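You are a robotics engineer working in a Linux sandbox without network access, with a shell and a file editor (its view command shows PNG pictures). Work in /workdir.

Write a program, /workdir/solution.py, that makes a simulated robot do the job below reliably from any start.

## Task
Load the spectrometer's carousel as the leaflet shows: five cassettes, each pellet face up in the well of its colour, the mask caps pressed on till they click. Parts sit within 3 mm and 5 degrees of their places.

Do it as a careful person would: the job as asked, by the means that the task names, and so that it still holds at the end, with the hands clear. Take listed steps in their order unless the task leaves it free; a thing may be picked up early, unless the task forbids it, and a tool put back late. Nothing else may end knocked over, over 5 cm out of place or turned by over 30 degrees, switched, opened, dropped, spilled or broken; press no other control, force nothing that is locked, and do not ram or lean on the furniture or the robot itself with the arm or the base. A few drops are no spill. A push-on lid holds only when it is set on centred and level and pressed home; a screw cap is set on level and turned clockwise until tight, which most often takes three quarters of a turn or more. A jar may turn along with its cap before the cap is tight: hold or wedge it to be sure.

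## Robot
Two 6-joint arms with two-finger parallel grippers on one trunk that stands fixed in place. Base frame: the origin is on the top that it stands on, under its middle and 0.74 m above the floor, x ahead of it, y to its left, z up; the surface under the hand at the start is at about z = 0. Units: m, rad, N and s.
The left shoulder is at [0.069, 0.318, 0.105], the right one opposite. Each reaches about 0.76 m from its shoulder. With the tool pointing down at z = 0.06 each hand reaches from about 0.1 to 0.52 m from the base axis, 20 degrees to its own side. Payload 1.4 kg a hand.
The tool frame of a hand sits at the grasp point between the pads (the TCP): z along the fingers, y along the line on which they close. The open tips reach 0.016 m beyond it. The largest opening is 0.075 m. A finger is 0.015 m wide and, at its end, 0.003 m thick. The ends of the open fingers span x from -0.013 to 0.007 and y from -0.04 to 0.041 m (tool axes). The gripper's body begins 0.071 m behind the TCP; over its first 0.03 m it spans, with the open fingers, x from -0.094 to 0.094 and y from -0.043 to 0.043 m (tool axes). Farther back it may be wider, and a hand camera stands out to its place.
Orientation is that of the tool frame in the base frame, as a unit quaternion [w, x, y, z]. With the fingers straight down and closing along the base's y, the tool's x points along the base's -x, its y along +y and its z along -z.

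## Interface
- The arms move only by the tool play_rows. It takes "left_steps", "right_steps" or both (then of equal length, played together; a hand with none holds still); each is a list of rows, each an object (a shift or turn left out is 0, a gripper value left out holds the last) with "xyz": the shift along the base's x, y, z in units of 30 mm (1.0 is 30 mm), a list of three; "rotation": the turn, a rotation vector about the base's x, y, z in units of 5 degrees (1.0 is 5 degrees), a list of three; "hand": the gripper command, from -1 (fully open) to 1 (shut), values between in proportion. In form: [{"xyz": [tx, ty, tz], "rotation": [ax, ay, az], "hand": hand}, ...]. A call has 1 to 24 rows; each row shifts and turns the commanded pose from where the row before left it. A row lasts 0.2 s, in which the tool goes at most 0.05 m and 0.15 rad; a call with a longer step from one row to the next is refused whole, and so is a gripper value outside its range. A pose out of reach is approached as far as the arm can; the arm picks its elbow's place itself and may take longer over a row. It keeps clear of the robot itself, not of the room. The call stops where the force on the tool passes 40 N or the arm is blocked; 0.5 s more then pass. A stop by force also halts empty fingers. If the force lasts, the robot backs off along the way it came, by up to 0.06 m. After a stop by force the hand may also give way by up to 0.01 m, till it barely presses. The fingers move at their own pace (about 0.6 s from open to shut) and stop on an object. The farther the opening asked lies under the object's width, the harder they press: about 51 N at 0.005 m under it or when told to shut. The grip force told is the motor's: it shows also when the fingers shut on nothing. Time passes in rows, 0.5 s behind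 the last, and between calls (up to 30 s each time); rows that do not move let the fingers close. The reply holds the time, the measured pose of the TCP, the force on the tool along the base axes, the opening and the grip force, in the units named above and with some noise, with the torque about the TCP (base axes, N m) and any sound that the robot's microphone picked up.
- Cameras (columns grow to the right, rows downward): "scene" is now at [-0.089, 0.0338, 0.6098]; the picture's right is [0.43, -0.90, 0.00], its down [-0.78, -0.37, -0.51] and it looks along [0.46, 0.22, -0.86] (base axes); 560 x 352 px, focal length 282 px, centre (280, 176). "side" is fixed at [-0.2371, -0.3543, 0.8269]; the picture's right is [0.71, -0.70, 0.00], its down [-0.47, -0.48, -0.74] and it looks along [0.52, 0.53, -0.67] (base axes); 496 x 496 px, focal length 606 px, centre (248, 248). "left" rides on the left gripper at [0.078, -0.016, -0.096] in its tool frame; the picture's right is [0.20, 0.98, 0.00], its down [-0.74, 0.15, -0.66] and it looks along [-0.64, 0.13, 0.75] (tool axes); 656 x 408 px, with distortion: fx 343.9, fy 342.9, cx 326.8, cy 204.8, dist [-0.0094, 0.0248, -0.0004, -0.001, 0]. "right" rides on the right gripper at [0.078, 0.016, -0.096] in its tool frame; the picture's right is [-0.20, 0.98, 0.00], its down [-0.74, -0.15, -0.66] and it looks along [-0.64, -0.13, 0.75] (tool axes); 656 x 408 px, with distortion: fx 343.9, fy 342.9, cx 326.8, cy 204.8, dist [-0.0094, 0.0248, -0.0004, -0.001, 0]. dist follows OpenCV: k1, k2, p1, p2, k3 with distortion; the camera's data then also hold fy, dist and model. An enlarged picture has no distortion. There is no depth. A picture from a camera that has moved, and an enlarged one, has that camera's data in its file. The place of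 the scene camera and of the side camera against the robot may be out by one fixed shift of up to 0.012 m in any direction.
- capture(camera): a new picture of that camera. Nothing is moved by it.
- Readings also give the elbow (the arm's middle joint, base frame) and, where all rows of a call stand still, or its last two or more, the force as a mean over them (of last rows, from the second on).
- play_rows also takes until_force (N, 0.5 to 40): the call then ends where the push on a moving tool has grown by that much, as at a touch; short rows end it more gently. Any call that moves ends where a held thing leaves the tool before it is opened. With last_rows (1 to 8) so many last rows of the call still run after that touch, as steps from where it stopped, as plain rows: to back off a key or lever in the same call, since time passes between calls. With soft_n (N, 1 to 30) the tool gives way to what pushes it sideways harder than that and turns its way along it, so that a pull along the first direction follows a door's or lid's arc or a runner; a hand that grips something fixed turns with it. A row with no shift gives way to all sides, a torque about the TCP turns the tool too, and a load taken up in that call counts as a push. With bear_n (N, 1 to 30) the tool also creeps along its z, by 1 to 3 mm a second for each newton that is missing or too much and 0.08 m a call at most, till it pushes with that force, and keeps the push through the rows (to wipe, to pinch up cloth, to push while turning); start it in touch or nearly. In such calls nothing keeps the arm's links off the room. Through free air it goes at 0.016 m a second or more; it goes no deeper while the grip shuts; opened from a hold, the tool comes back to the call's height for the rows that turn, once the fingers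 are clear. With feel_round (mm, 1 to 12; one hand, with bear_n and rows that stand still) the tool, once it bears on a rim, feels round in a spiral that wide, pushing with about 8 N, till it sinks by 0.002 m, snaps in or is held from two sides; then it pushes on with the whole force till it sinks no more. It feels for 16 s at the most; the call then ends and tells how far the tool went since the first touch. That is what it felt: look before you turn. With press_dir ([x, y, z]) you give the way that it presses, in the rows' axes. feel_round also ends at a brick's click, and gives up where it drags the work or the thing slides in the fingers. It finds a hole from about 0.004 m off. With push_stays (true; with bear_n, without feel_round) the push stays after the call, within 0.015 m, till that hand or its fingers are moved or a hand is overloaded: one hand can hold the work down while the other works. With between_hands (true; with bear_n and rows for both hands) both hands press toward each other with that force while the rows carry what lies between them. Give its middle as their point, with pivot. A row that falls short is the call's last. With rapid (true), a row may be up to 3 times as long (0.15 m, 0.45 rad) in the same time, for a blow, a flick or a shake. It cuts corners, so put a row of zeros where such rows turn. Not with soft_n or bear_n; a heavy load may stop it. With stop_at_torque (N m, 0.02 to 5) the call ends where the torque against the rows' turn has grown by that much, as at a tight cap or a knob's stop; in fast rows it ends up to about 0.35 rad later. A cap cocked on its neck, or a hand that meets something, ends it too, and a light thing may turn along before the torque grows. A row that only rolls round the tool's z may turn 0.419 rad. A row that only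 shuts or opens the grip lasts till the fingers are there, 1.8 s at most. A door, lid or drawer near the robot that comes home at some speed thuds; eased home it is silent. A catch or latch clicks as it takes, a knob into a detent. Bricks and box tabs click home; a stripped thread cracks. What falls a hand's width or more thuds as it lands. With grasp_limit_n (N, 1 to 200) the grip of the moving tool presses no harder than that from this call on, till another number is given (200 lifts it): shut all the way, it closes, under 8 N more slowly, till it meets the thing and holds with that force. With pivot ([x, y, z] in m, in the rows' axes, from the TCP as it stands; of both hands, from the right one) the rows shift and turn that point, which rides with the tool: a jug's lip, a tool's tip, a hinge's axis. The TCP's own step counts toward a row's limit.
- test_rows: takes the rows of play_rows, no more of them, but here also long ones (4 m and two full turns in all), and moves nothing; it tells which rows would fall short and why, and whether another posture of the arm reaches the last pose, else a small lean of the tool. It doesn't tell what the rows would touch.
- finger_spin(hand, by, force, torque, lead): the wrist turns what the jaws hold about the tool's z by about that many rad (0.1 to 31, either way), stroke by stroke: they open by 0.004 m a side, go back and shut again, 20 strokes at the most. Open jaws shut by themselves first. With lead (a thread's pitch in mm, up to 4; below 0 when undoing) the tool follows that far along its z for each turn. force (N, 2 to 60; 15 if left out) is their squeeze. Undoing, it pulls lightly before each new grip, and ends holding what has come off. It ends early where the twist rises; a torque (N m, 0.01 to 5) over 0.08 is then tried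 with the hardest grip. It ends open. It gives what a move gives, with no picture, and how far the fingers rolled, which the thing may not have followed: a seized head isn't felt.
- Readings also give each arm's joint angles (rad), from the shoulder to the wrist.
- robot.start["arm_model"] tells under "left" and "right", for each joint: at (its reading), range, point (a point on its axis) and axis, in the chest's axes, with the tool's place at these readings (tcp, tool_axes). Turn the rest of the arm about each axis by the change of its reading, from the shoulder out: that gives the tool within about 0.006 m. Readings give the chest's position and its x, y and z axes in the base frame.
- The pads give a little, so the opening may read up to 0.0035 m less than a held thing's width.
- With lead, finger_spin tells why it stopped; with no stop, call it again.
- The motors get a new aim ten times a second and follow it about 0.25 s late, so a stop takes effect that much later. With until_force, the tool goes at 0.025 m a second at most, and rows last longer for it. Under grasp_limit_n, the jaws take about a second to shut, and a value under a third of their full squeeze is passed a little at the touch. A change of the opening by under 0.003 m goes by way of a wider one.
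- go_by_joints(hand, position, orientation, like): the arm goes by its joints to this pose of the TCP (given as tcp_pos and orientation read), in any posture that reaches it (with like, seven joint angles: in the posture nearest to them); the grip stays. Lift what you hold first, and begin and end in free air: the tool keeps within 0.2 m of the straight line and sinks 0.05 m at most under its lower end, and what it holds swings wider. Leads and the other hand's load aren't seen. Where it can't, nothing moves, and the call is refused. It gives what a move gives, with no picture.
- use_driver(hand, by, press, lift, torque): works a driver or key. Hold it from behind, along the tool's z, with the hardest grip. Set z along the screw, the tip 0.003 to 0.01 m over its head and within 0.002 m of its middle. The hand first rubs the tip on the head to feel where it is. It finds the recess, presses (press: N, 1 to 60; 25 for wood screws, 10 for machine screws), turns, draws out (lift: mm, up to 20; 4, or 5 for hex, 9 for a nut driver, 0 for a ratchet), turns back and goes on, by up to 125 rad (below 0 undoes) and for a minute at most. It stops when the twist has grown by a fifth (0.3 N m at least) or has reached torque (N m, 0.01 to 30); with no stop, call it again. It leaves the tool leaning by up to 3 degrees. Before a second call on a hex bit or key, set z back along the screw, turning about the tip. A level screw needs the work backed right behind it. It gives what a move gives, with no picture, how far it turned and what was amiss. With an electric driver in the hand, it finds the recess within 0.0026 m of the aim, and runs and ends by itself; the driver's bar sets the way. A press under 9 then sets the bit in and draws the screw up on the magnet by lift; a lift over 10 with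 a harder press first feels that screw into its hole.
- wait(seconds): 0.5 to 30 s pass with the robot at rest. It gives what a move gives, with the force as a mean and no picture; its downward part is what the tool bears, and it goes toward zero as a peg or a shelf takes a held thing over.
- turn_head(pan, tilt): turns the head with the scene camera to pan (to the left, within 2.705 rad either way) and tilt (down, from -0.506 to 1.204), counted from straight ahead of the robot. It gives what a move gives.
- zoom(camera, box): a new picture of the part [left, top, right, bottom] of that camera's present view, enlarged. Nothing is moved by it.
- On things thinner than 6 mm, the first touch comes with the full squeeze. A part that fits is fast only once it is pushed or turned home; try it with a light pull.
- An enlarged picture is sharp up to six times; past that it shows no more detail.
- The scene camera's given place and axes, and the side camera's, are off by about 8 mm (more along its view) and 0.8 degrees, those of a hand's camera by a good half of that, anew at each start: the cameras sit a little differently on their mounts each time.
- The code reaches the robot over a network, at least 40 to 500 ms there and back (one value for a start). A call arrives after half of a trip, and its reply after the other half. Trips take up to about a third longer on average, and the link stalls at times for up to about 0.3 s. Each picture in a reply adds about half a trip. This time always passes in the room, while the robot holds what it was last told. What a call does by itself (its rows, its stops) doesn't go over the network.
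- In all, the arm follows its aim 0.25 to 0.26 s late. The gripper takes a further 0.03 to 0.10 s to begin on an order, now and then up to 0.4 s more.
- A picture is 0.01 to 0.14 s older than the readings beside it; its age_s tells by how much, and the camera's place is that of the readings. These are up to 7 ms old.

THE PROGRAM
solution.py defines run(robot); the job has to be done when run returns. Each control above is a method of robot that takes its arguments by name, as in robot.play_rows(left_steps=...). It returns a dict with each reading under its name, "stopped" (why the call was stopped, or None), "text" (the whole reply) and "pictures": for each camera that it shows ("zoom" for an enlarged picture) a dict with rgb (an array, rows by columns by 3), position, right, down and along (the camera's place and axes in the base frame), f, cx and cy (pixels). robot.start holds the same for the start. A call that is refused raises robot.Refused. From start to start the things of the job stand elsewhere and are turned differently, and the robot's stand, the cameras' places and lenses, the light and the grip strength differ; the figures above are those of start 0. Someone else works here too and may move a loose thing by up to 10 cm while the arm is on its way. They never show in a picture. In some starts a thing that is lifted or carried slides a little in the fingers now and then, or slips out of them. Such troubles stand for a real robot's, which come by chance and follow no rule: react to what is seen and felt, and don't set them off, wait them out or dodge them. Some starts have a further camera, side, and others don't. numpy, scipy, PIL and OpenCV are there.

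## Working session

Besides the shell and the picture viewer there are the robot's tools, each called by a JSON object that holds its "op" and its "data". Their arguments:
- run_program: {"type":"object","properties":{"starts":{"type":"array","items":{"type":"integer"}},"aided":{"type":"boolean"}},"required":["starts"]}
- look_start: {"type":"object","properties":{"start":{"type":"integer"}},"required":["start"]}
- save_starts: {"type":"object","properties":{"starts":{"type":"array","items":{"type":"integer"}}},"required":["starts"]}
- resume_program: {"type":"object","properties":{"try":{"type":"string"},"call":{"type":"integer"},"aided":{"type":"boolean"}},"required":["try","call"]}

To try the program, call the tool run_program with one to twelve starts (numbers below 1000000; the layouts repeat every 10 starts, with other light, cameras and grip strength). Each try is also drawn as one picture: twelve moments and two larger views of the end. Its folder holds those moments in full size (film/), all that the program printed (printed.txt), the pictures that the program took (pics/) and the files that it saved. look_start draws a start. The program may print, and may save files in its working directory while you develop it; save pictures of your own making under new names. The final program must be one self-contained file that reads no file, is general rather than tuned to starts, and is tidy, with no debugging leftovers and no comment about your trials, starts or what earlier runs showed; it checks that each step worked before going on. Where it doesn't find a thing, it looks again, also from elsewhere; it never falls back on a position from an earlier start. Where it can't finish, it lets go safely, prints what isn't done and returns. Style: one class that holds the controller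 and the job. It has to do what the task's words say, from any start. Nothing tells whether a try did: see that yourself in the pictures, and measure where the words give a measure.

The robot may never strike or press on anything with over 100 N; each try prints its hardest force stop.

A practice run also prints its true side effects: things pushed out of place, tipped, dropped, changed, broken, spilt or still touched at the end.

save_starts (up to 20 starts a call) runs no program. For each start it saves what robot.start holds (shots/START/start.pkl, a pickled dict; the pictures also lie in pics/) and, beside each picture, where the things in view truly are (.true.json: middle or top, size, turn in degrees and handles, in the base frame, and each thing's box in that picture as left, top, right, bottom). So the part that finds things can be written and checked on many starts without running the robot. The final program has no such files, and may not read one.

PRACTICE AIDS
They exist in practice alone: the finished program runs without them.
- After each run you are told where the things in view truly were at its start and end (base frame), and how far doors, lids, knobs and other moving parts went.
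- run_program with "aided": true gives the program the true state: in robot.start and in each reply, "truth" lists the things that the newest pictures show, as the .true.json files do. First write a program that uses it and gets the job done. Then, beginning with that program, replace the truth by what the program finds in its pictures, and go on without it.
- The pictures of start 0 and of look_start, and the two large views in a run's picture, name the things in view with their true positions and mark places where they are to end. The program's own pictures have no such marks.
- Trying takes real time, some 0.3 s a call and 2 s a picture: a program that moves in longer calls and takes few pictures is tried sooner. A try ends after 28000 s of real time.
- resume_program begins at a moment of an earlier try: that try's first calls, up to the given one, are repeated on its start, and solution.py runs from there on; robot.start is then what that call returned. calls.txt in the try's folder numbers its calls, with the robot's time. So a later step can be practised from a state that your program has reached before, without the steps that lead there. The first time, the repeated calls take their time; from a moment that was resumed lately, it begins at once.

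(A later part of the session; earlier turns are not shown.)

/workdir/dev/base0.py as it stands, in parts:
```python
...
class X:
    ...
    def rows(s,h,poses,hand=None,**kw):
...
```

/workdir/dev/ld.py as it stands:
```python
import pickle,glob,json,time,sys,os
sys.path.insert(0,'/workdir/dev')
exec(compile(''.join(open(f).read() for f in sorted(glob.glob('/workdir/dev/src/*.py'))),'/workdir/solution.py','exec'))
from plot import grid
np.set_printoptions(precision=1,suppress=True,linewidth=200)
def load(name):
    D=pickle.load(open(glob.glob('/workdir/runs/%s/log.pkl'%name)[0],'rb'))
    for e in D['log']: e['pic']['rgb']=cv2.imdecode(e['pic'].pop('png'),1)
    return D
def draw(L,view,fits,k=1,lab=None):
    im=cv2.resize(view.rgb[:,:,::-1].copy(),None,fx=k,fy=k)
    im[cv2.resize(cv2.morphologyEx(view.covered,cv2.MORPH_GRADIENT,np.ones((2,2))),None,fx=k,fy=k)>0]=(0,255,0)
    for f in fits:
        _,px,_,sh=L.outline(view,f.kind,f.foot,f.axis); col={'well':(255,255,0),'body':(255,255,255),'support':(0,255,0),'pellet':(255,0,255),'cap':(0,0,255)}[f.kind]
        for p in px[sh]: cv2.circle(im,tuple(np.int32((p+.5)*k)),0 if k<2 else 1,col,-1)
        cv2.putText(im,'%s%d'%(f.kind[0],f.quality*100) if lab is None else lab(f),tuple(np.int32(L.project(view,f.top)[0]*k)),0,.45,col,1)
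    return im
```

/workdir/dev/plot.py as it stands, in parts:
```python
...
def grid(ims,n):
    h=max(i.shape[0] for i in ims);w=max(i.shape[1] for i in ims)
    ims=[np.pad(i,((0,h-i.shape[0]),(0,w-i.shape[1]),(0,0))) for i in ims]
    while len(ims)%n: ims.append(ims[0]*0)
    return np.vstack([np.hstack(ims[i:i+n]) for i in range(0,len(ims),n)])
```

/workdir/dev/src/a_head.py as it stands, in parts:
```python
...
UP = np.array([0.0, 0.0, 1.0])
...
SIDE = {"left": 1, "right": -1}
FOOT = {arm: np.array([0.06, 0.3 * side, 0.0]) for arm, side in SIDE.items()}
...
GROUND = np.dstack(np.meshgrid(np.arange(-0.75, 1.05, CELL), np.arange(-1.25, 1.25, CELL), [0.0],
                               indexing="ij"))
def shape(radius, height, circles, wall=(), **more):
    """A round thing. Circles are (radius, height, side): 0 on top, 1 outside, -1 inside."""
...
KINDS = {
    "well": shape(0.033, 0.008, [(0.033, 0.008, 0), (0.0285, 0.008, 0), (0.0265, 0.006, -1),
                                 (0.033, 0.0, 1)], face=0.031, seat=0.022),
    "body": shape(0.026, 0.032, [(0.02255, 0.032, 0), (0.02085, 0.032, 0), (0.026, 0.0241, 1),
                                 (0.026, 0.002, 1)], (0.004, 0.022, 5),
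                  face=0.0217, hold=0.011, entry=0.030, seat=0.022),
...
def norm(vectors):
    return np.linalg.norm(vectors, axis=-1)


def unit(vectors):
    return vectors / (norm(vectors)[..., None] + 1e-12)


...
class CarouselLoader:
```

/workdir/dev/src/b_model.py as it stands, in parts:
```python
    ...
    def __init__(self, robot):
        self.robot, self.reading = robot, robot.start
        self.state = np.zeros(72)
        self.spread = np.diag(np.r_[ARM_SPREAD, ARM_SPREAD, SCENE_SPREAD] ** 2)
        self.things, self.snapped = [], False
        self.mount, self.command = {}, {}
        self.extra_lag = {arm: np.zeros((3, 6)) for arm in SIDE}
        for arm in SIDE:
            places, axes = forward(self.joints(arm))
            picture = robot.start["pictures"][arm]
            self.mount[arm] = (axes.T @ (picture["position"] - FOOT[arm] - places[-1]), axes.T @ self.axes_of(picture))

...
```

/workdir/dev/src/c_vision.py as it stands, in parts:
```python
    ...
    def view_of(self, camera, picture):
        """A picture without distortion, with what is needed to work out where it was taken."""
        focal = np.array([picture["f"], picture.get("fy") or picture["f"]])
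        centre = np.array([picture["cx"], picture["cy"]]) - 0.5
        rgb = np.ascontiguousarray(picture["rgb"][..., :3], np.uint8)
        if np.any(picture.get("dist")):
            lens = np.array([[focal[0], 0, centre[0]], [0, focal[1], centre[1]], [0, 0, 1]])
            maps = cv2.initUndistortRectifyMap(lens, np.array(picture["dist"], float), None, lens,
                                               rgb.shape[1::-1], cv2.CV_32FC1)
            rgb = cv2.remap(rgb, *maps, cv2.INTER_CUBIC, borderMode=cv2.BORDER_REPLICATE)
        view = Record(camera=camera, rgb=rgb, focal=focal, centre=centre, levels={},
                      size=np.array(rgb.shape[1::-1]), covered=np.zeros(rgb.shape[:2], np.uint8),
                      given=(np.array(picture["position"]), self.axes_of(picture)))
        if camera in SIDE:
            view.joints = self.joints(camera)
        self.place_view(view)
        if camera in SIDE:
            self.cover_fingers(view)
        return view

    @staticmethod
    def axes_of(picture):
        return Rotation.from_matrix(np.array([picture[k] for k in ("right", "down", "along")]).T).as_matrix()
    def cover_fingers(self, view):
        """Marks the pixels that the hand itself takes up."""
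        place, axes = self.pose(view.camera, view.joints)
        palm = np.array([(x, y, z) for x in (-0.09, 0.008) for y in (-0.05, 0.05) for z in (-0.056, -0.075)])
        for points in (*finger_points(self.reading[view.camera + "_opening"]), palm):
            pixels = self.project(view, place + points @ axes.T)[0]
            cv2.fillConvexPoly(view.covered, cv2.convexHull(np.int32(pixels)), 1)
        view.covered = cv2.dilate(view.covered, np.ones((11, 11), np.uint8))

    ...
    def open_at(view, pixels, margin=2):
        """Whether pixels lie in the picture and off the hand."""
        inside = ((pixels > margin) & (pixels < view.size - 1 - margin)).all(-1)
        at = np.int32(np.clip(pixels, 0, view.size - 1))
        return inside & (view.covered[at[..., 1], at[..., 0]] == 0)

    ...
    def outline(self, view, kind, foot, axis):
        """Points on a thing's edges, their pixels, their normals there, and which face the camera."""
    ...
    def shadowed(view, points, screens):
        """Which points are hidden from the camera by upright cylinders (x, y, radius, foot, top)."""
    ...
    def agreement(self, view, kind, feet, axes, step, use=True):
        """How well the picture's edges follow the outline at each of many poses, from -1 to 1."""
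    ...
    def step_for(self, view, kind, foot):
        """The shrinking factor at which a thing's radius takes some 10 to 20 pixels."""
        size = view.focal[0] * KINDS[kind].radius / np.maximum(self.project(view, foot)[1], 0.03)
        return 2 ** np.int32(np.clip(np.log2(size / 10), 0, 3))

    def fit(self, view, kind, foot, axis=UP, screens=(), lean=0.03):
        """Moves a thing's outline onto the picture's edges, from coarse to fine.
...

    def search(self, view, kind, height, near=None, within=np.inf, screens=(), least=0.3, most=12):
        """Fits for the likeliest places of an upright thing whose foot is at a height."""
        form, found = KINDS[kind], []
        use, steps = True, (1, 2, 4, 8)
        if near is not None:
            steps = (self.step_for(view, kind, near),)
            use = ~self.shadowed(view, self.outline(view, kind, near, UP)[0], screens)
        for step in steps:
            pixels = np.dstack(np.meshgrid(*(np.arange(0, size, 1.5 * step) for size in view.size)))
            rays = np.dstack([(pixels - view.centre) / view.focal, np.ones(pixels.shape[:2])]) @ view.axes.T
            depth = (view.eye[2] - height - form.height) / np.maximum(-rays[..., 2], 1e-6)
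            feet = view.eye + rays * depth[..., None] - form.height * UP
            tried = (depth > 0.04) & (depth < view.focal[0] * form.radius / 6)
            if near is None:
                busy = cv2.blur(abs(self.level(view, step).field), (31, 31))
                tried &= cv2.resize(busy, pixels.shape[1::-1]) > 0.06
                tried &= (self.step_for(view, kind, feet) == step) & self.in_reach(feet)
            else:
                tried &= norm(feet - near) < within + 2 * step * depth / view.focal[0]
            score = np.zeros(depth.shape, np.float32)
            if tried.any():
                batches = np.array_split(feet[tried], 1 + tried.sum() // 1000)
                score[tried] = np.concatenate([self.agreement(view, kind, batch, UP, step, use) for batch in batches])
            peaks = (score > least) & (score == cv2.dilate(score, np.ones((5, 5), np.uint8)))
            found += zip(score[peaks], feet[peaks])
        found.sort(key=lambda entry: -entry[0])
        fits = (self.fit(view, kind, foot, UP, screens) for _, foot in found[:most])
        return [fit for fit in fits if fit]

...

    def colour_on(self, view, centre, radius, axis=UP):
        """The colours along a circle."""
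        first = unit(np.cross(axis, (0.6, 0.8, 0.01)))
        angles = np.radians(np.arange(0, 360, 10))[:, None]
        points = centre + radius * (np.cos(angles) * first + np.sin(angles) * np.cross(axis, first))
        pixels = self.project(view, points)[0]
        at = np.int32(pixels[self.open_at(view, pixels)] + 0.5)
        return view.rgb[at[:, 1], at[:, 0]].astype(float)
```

```bash
cd /workdir/dev; python3 - <<'E'
s=open('src/c_vision.py').read()
s=s.replace('''        if camera in SIDE:
            self.cover_fingers(view)
        return view
''','''        if camera in SIDE:
            self.cover_fingers(view)
        self.find_table(view)
        return view
''')
s=s.replace("for x in (-0.09, 0.008) for y in (-0.05, 0.05) for z in (-0.056, -0.075)","for x in (-0.08, 0.008) for y in (-0.05, 0.05) for z in (-0.066, -0.075)")
s=s.replace('''    @staticmethod
    def project(''','''    def find_table(self, view):
        """Works out each pixel's tone against the table's: redness, yellowness and brightness."""
        tone = np.log(cv2.GaussianBlur(view.rgb, (0, 0), 1) + np.float32(8)) @ np.float32([[1, 0, 0], [-1, 1, 1], [0, -1, 0]])
        samples = self.sample(view, tone, GROUND[self.bare][::5])
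        if len(samples) > 40 or view.camera not in self.table_tone:
            self.table_tone[view.camera] = np.median(samples if len(samples) else tone.reshape(-1, 3), 0)
        view.tone = tone - self.table_tone[view.camera]
        view.table = (abs(view.tone - (0, 0.01, -0.15)) < (0.04, 0.06, 0.5)).all(-1) & (view.covered == 0)

    def sample(self, view, image, points):
        """An image's values at those points that the picture shows."""
        pixels, depth = self.project(view, points)
        at = np.int32(pixels[(depth > 0.03) & self.open_at(view, pixels)] + 0.5)
        return image[at[:, 1], at[:, 0]]

    @staticmethod
    def project(''')
i=s.index('    def colour_on(')
s=s[:i].rstrip()+'\n'
open('src/c_vision.py','w').write(s)
s=open('src/b_model.py').read()
s=s.replace('''        self.mount, self.command = {}, {}
''','''        self.mount, self.command, self.table_tone = {}, {}, {}
        self.bare = (abs(GROUND[..., :2] - (0.18, 0)) < (0.1, 0.17)).all(-1)
''')
open('src/b_model.py','w').write(s)
E
python3 - <<'E'
from ld import *
ims=[]
for n in (10,12,14,17,18,19):
    D=load('012_start%d'%n); L=CarouselLoader(Record(start=D['start'])); L.view_of('scene',D['start']['pictures']['scene'])
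    for i in (2,3,6,12,13,19):
        e=D['log'][i]; L.reading=e['r']; v=L.view_of(e['cam'],e['pic'])
        im=draw(L,v,[]); im[v.table]=im[v.table]*[.3,1,.3]; ims.append(cv2.resize(im,(330,206),interpolation=cv2.INTER_AREA))
cv2.imwrite('../m.png',grid(ims,6))
E
```

```text
(no output)
```

View /workdir/m.png

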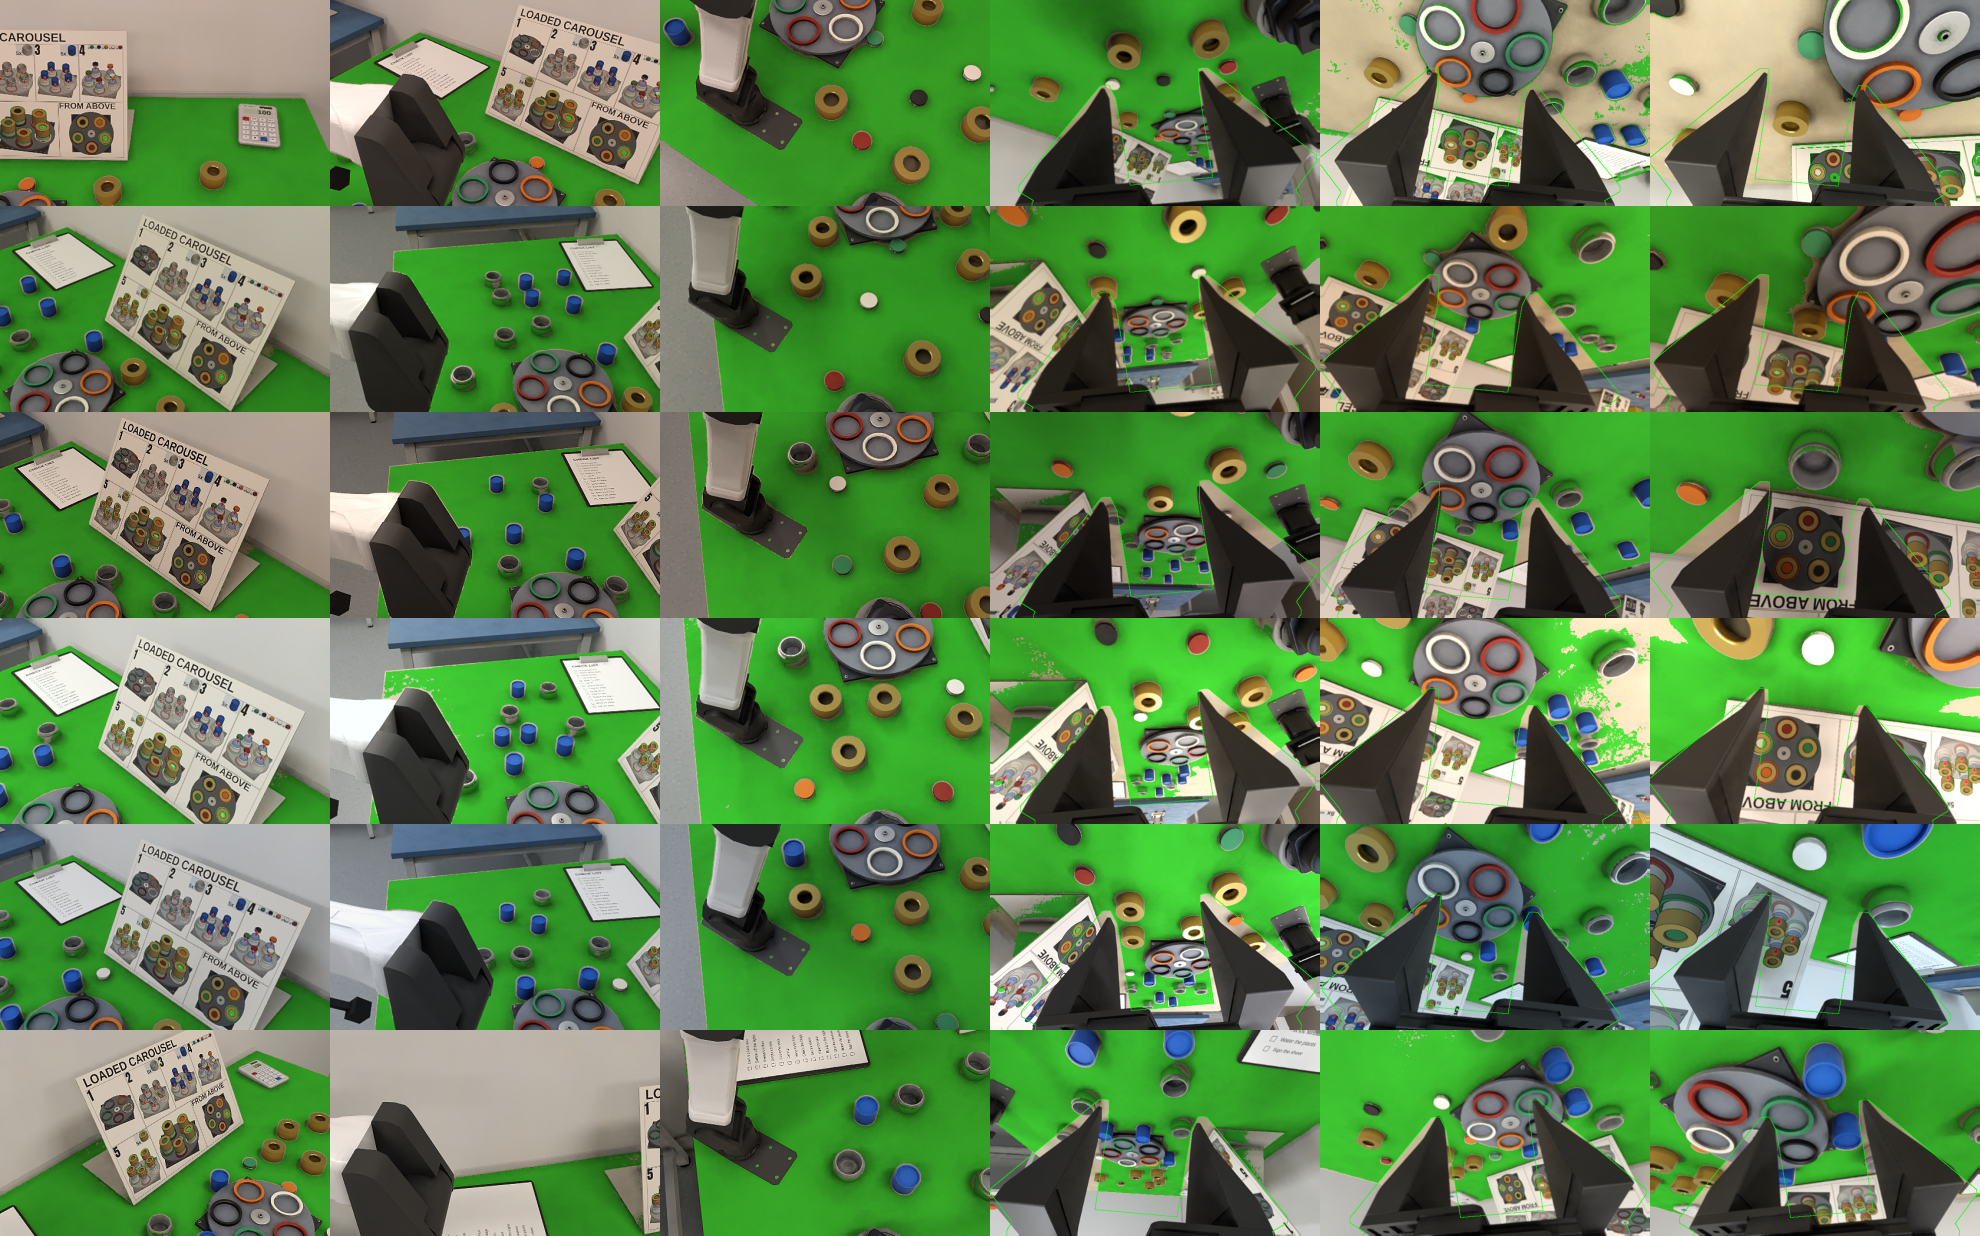

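```bash
cd /workdir/dev; python3 - <<'E'
s=open('src/c_vision.py').read()
i=s.index('    def search(')
s=s[:i]+'''    def search(self, view, kind, height, near=None, within=np.inf, screens=(), most=10):
        """Fits for the likeliest places of an upright thing whose foot is at a height."""
        form, found = KINDS[kind], []
        use, steps = True, (1, 2, 4, 8)
        if near is not None:
            steps = (self.step_for(view, kind, near),)
            use = ~self.shadowed(view, self.outline(view, kind, near, UP)[0], screens)
        for step in steps:
            pixels = np.dstack(np.meshgrid(*(np.arange(0, size, 1.5 * step) for size in view.size)))
            rays = np.dstack([(pixels - view.centre) / view.focal, np.ones(pixels.shape[:2])]) @ view.axes.T
            depth = (view.eye[2] - height - form.height) / np.maximum(-rays[..., 2], 1e-6)
            feet = view.eye + rays * depth[..., None] - form.height * UP
            tried = (depth > 0.04) & (depth < view.focal[0] * form.radius / 6)
            if near is None:
                tried &= (self.step_for(view, kind, feet) == step) & self.in_reach(feet)
                tried &= self.stands_out(view, kind, step)[np.int32(pixels[..., 1]), np.int32(pixels[..., 0])]
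            else:
                tried &= norm(feet - near) < within + 2 * step * depth / view.focal[0]
            score = np.zeros(depth.shape, np.float32)
            if tried.any():
                batches = np.array_split(feet[tried], 1 + tried.sum() // 500)
                score[tried] = np.concatenate([self.agreement(view, kind, batch, UP, step, use) for batch in batches])
            peaks = (score > 0.22) & (score == cv2.dilate(score, np.ones((5, 5), np.uint8)))
            found += zip(score[peaks], feet[peaks])
        found.sort(key=lambda entry: -entry[0])
        fits = (self.fit(view, kind, foot, UP, screens) for _, foot in found[:most])
        return [fit for fit in fits if fit]

    @staticmethod
    def in_reach(points):
        return np.minimum(*(norm(points[..., :2] - foot[:2]) for foot in FOOT.values())) < 0.86

    def stands_out(self, view, kind, step):
        """Pixels that could be the middle of such a thing: not table, but with table or edges near."""
        def share(mask, size):
            return cv2.blur(np.float32(mask), (size * step + 1,) * 2)

        likely = (share(view.table, 12) < 0.6) & (view.covered == 0)
        if kind == "well":
            return likely & (share(self.tinted(view.tone, "body"), 10) > 0.6) & (share(view.table, 200) > 0.03)
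        if kind != "pellet":
            likely &= share(self.tinted(view.tone, kind), 24) > 0.25
        return likely & (share(view.table, 64) > 0.12)

    @staticmethod
    def tinted(tones, kind):
        red, yellow = tones[..., 0], tones[..., 1]
        if kind == "support":
            return (yellow < -0.45) & (red < -0.25)
        if kind == "cap":
            return (yellow > 0.1) & (red > -0.15) & (red < 0.35) & (red < yellow)
        return (abs(red + 0.08) < 0.17) & (abs(yellow + 0.19) < 0.2)

    @staticmethod
    def circle(centre, radius, axis=UP):
        first = unit(np.cross(axis, (0.6, 0.8, 0.01)))
        angles = np.radians(np.arange(0, 360, 10))[:, None]
        return centre + radius * (np.cos(angles) * first + np.sin(angles) * np.cross(axis, first))
'''
open('src/c_vision.py','w').write(s)
E
cat > tf.py <<'E'
from ld import *
import multiprocessing as mp
def one(n):
    D=load('012_start%d'%n); L=CarouselLoader(Record(start=D['start'])); L.view_of('scene',D['start']['pictures']['scene']); out=[]; t=time.time()
    T=[(np.array(c),k) for c,k in D['truth'].items()]
    for i,e in enumerate(D['log'][:11]):
        L.reading=e['r']; v=L.view_of('scene',e['pic'])
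        for k,form in KINDS.items():
            for f in L.search(v,k,.022 if k=='well' else 0):
                c,name=min(T,key=lambda t:norm(t[0][:2]-f.foot[:2]))
                face=L.sample(v,v.tone,L.circle(f.top,form.face)); ring=L.circle(f.foot*[1,1,0],form.radius+.007); ring=ring[~L.shadowed(v,ring,[(*f.foot[:2],form.radius+.002,0,form.height)])]
                sur=L.sample(v,v.table,ring)
                if len(face)<10 or len(sur)<3: continue
                px=np.int32(L.project(v,f.top)[0]); r=int(1.5*v.focal[0]*form.radius/L.project(v,f.top)[1])
                im=cv2.resize(cv2.getRectSubPix(v.rgb,(2*r,2*r),tuple(map(float,px))),(48,48))
                out.append(dict(n=n,i=i,k=k,q=f.quality,sh=f.shown,dz=f.foot[2]-(.022 if k=='well' else 0),name=name if norm(c[:2]-f.foot[:2])<.03 else '',tone=np.median(face,0),sd=face.std(0),sur=sur.mean(),im=im,tilt=np.degrees(np.arccos(f.axis[2])),mid=np.median(L.sample(v,v.tone,L.circle(f.top,.006)),0)))
    print(n,time.time()-t); return out
if __name__=='__main__':
    with mp.Pool(2) as p: pickle.dump(sum(p.map(one,range(10,20)),[]),open('/tmp/feat.pkl','wb'))
E
export OMP_NUM_THREADS=1 OPENBLAS_NUM_THREADS=1; time python3 tf.py 2>&1 | grep -v Warn | tail -14; python3 - <<'E'
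from ld import *
F=pickle.load(open('/tmp/feat.pkl','rb')); rows=[]
for k in KINDS:
    G=sorted([f for f in F if f['k']==k and f['q']>.4 and (f['sur']>.3 or k=='well')],key=lambda f:-f['q']); print(k,len(G),sum(f['k']==k for f in F)); ims=[]
    for f in G[-120:]:
        im=np.pad(f['im'][:,:,::-1],((0,12),(0,0),(0,0))).copy(); cv2.putText(im,'%d %d'%(f['q']*100,f['dz']*1e3),(0,58),0,.33,(255,255,255)); ims.append(im)
    rows.append(grid(ims,40))
cv2.imwrite('../m.png',np.vstack(rows))
E
```

```text
  return _methods._mean(a, axis=axis, dtype=dtype,
  ret = um.true_divide(
  return _methods._mean(a, axis=axis, dtype=dtype,
  ret = um.true_divide(
10 22.824434757232666
11 20.57394027709961
14 24.497952461242676
15 21.592695474624634
12 20.679189920425415
13 22.851762294769287
16 22.52724814414978
17 21.505208730697632
18 21.233789443969727
19 17.864919900894165
well 117 878
body 105 728
support 70 157
pellet 273 1013
cap 106 199
real	2m9.522s
user	3m36.403s
sys	0m1.158s
```

View /workdir/m.png

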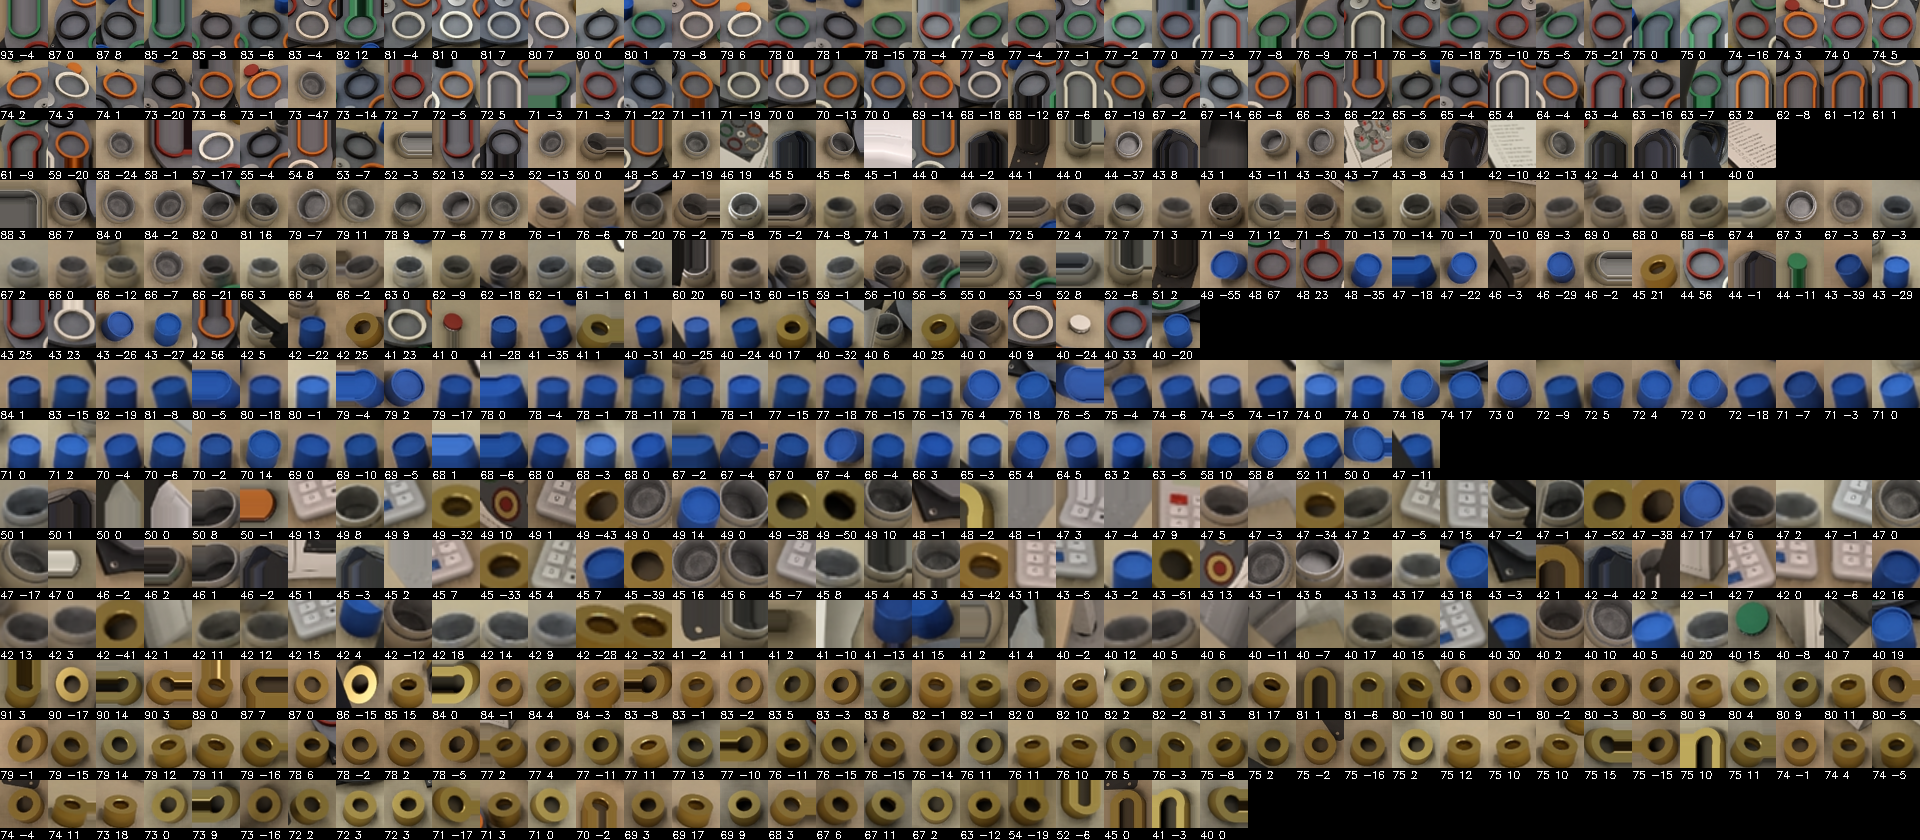

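```bash
cd /workdir/dev; python3 - <<'E'
from ld import *
np.set_printoptions(precision=2)
F=pickle.load(open('/tmp/feat.pkl','rb'))
for name in sorted({f['name'] for f in F}-{''}):
    k='pellet' if 'ore' in name else name.split()[-1]
    G=[f for f in F if f['name']==name and f['k']==k and f['q']>.45 and f['sh']>.6]
    a=np.array([[*f['tone'],*f['sd'],f['q'],f['sur'],*f['mid']] for f in G]); print(name,len(G)); print('  ',np.nanmin(a,0)); print('  ',np.nanmedian(a,0)); print('  ',np.nanmax(a,0))
G=[f for f in F if f['k']=='well' and f['q']>.6 and f['sh']>.6]
a=np.array(sorted([[*f['tone'],*f['mid']] for f in G])); print(a[::4])
G=sorted([f for f in F if f['k']=='pellet' and f['q']>.5 and f['sur']>.3],key=lambda f:-f['q']); ims=[]
for f in G:
    im=np.pad(f['im'][:,:,::-1],((0,12),(0,0),(0,0))).copy(); cv2.putText(im,'%d %d'%(f['q']*100,f['sur']*100),(0,58),0,.33,(255,255,255)); ims.append(im)
cv2.imwrite('../m.png',grid(ims,32))
E
```

```text
black ore pellet 12
   [-0.06 -0.18 -1.23  0.01  0.01  0.02  0.68  0.93 -0.06 -0.18 -1.21]
   [-0.02 -0.15 -1.14  0.01  0.01  0.03  0.84  1.   -0.02 -0.15 -1.12]
   [-0.02 -0.15 -0.97  0.01  0.01  0.04  0.98  1.   -0.02 -0.15 -0.95]
cassette body 58
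   [-0.08 -0.16 -0.55  0.01  0.01  0.05  0.47  0.08 -0.12 -0.22 -1.27]
   [-0.05 -0.12 -0.21  0.01  0.02  0.09  0.7   1.   -0.07 -0.17 -0.92]
   [-0.02 -0.03  0.08  0.04  0.04  0.46  0.86  1.   -0.05 -0.14 -0.09]
green ore pellet 19
   [-0.82  0.17 -0.28  0.01  0.    0.01  0.56  0.43 -0.81  0.17 -0.27]
   [-0.79  0.19 -0.17  0.01  0.01  0.01  0.82  1.   -0.78  0.19 -0.17]
   [-0.74  0.2   0.01  0.02  0.01  0.12  1.    1.   -0.74  0.2   0.01]
mask cap 16
   [ 0.06  0.42 -0.33  0.    0.    0.01  0.7   0.52  0.01  0.02 -1.66]
   [ 0.07  0.46 -0.23  0.    0.01  0.01  0.78  1.    0.03  0.05 -1.14]
   [ 0.08  0.47 -0.16  0.01  0.01  0.04  0.9   1.    0.27  0.99 -1.  ]
orange ore pellet 16
   [ 0.43  0.62 -0.4   0.    0.01  0.    0.6   0.23  0.43  0.62 -0.39]
   [ 0.49  0.67 -0.31  0.01  0.02  0.01  0.76  0.96  0.49  0.67 -0.3 ]
   [ 0.51  0.7  -0.16  0.01  0.06  0.02  0.91  1.    0.5   0.7  -0.15]
pellet support 61
   [-0.85 -0.88 -0.79  0.01  0.    0.01  0.48  0.27 -0.86 -0.88 -0.76]
   [-0.75 -0.82 -0.48  0.01  0.01  0.03  0.71  0.92 -0.75 -0.82 -0.47]
   [-0.36 -0.58 -0.27  0.3   0.29  0.23  0.84  1.   -0.34 -0.57 -0.25]
red ore pellet 22
   [ 0.76 -0.02 -1.13  0.01  0.01  0.02  0.68  0.31  0.77 -0.03 -1.11]
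   [ 0.81  0.   -1.    0.02  0.01  0.02  0.82  0.94  0.81  0.   -0.99]
   [ 0.86  0.01 -0.77  0.03  0.02  0.03  1.    1.    0.86  0.02 -0.77]
white ore pellet 19
   [-0.06 -0.15  0.25  0.    0.    0.    0.77  0.83 -0.06 -0.15  0.25]
   [-0.05 -0.13  0.31  0.    0.    0.01  0.82  1.   -0.05 -0.13  0.31]
   [-0.04 -0.11  0.46  0.    0.    0.01  0.91  1.   -0.04 -0.11  0.47]
[[-0.74  0.16 -0.22 -0.13 -0.25 -0.35]
 [-0.69  0.13 -0.13 -0.13 -0.25 -0.27]
 [-0.68  0.12 -0.16 -0.14 -0.25 -0.31]
 [-0.64  0.12 -0.16 -0.12 -0.25 -0.29]
 [-0.07 -0.14  0.4  -0.12 -0.24 -0.21]
 [-0.06 -0.13  0.37 -0.11 -0.24 -0.23]
 [-0.06 -0.2  -1.13 -0.12 -0.26 -0.37]
 [-0.05 -0.12  0.44 -0.12 -0.22 -0.19]
 [-0.04 -0.19 -1.18 -0.11 -0.25 -0.23]
 [-0.04 -0.18 -1.2  -0.11 -0.25 -0.17]
 [-0.03 -0.18 -1.29 -0.1  -0.24 -0.29]
 [ 0.42  0.51 -0.19 -0.08 -0.24 -0.27]
 [ 0.44  0.51 -0.29 -0.1  -0.23 -0.31]
 [ 0.45  0.53 -0.25 -0.09 -0.24 -0.31]
 [ 0.62 -0.1  -0.81 -0.11 -0.24 -0.19]
 [ 0.71 -0.07 -0.91 -0.1  -0.25 -0.24]
 [ 0.77 -0.02 -0.91 -0.1  -0.24 -0.23]]
```

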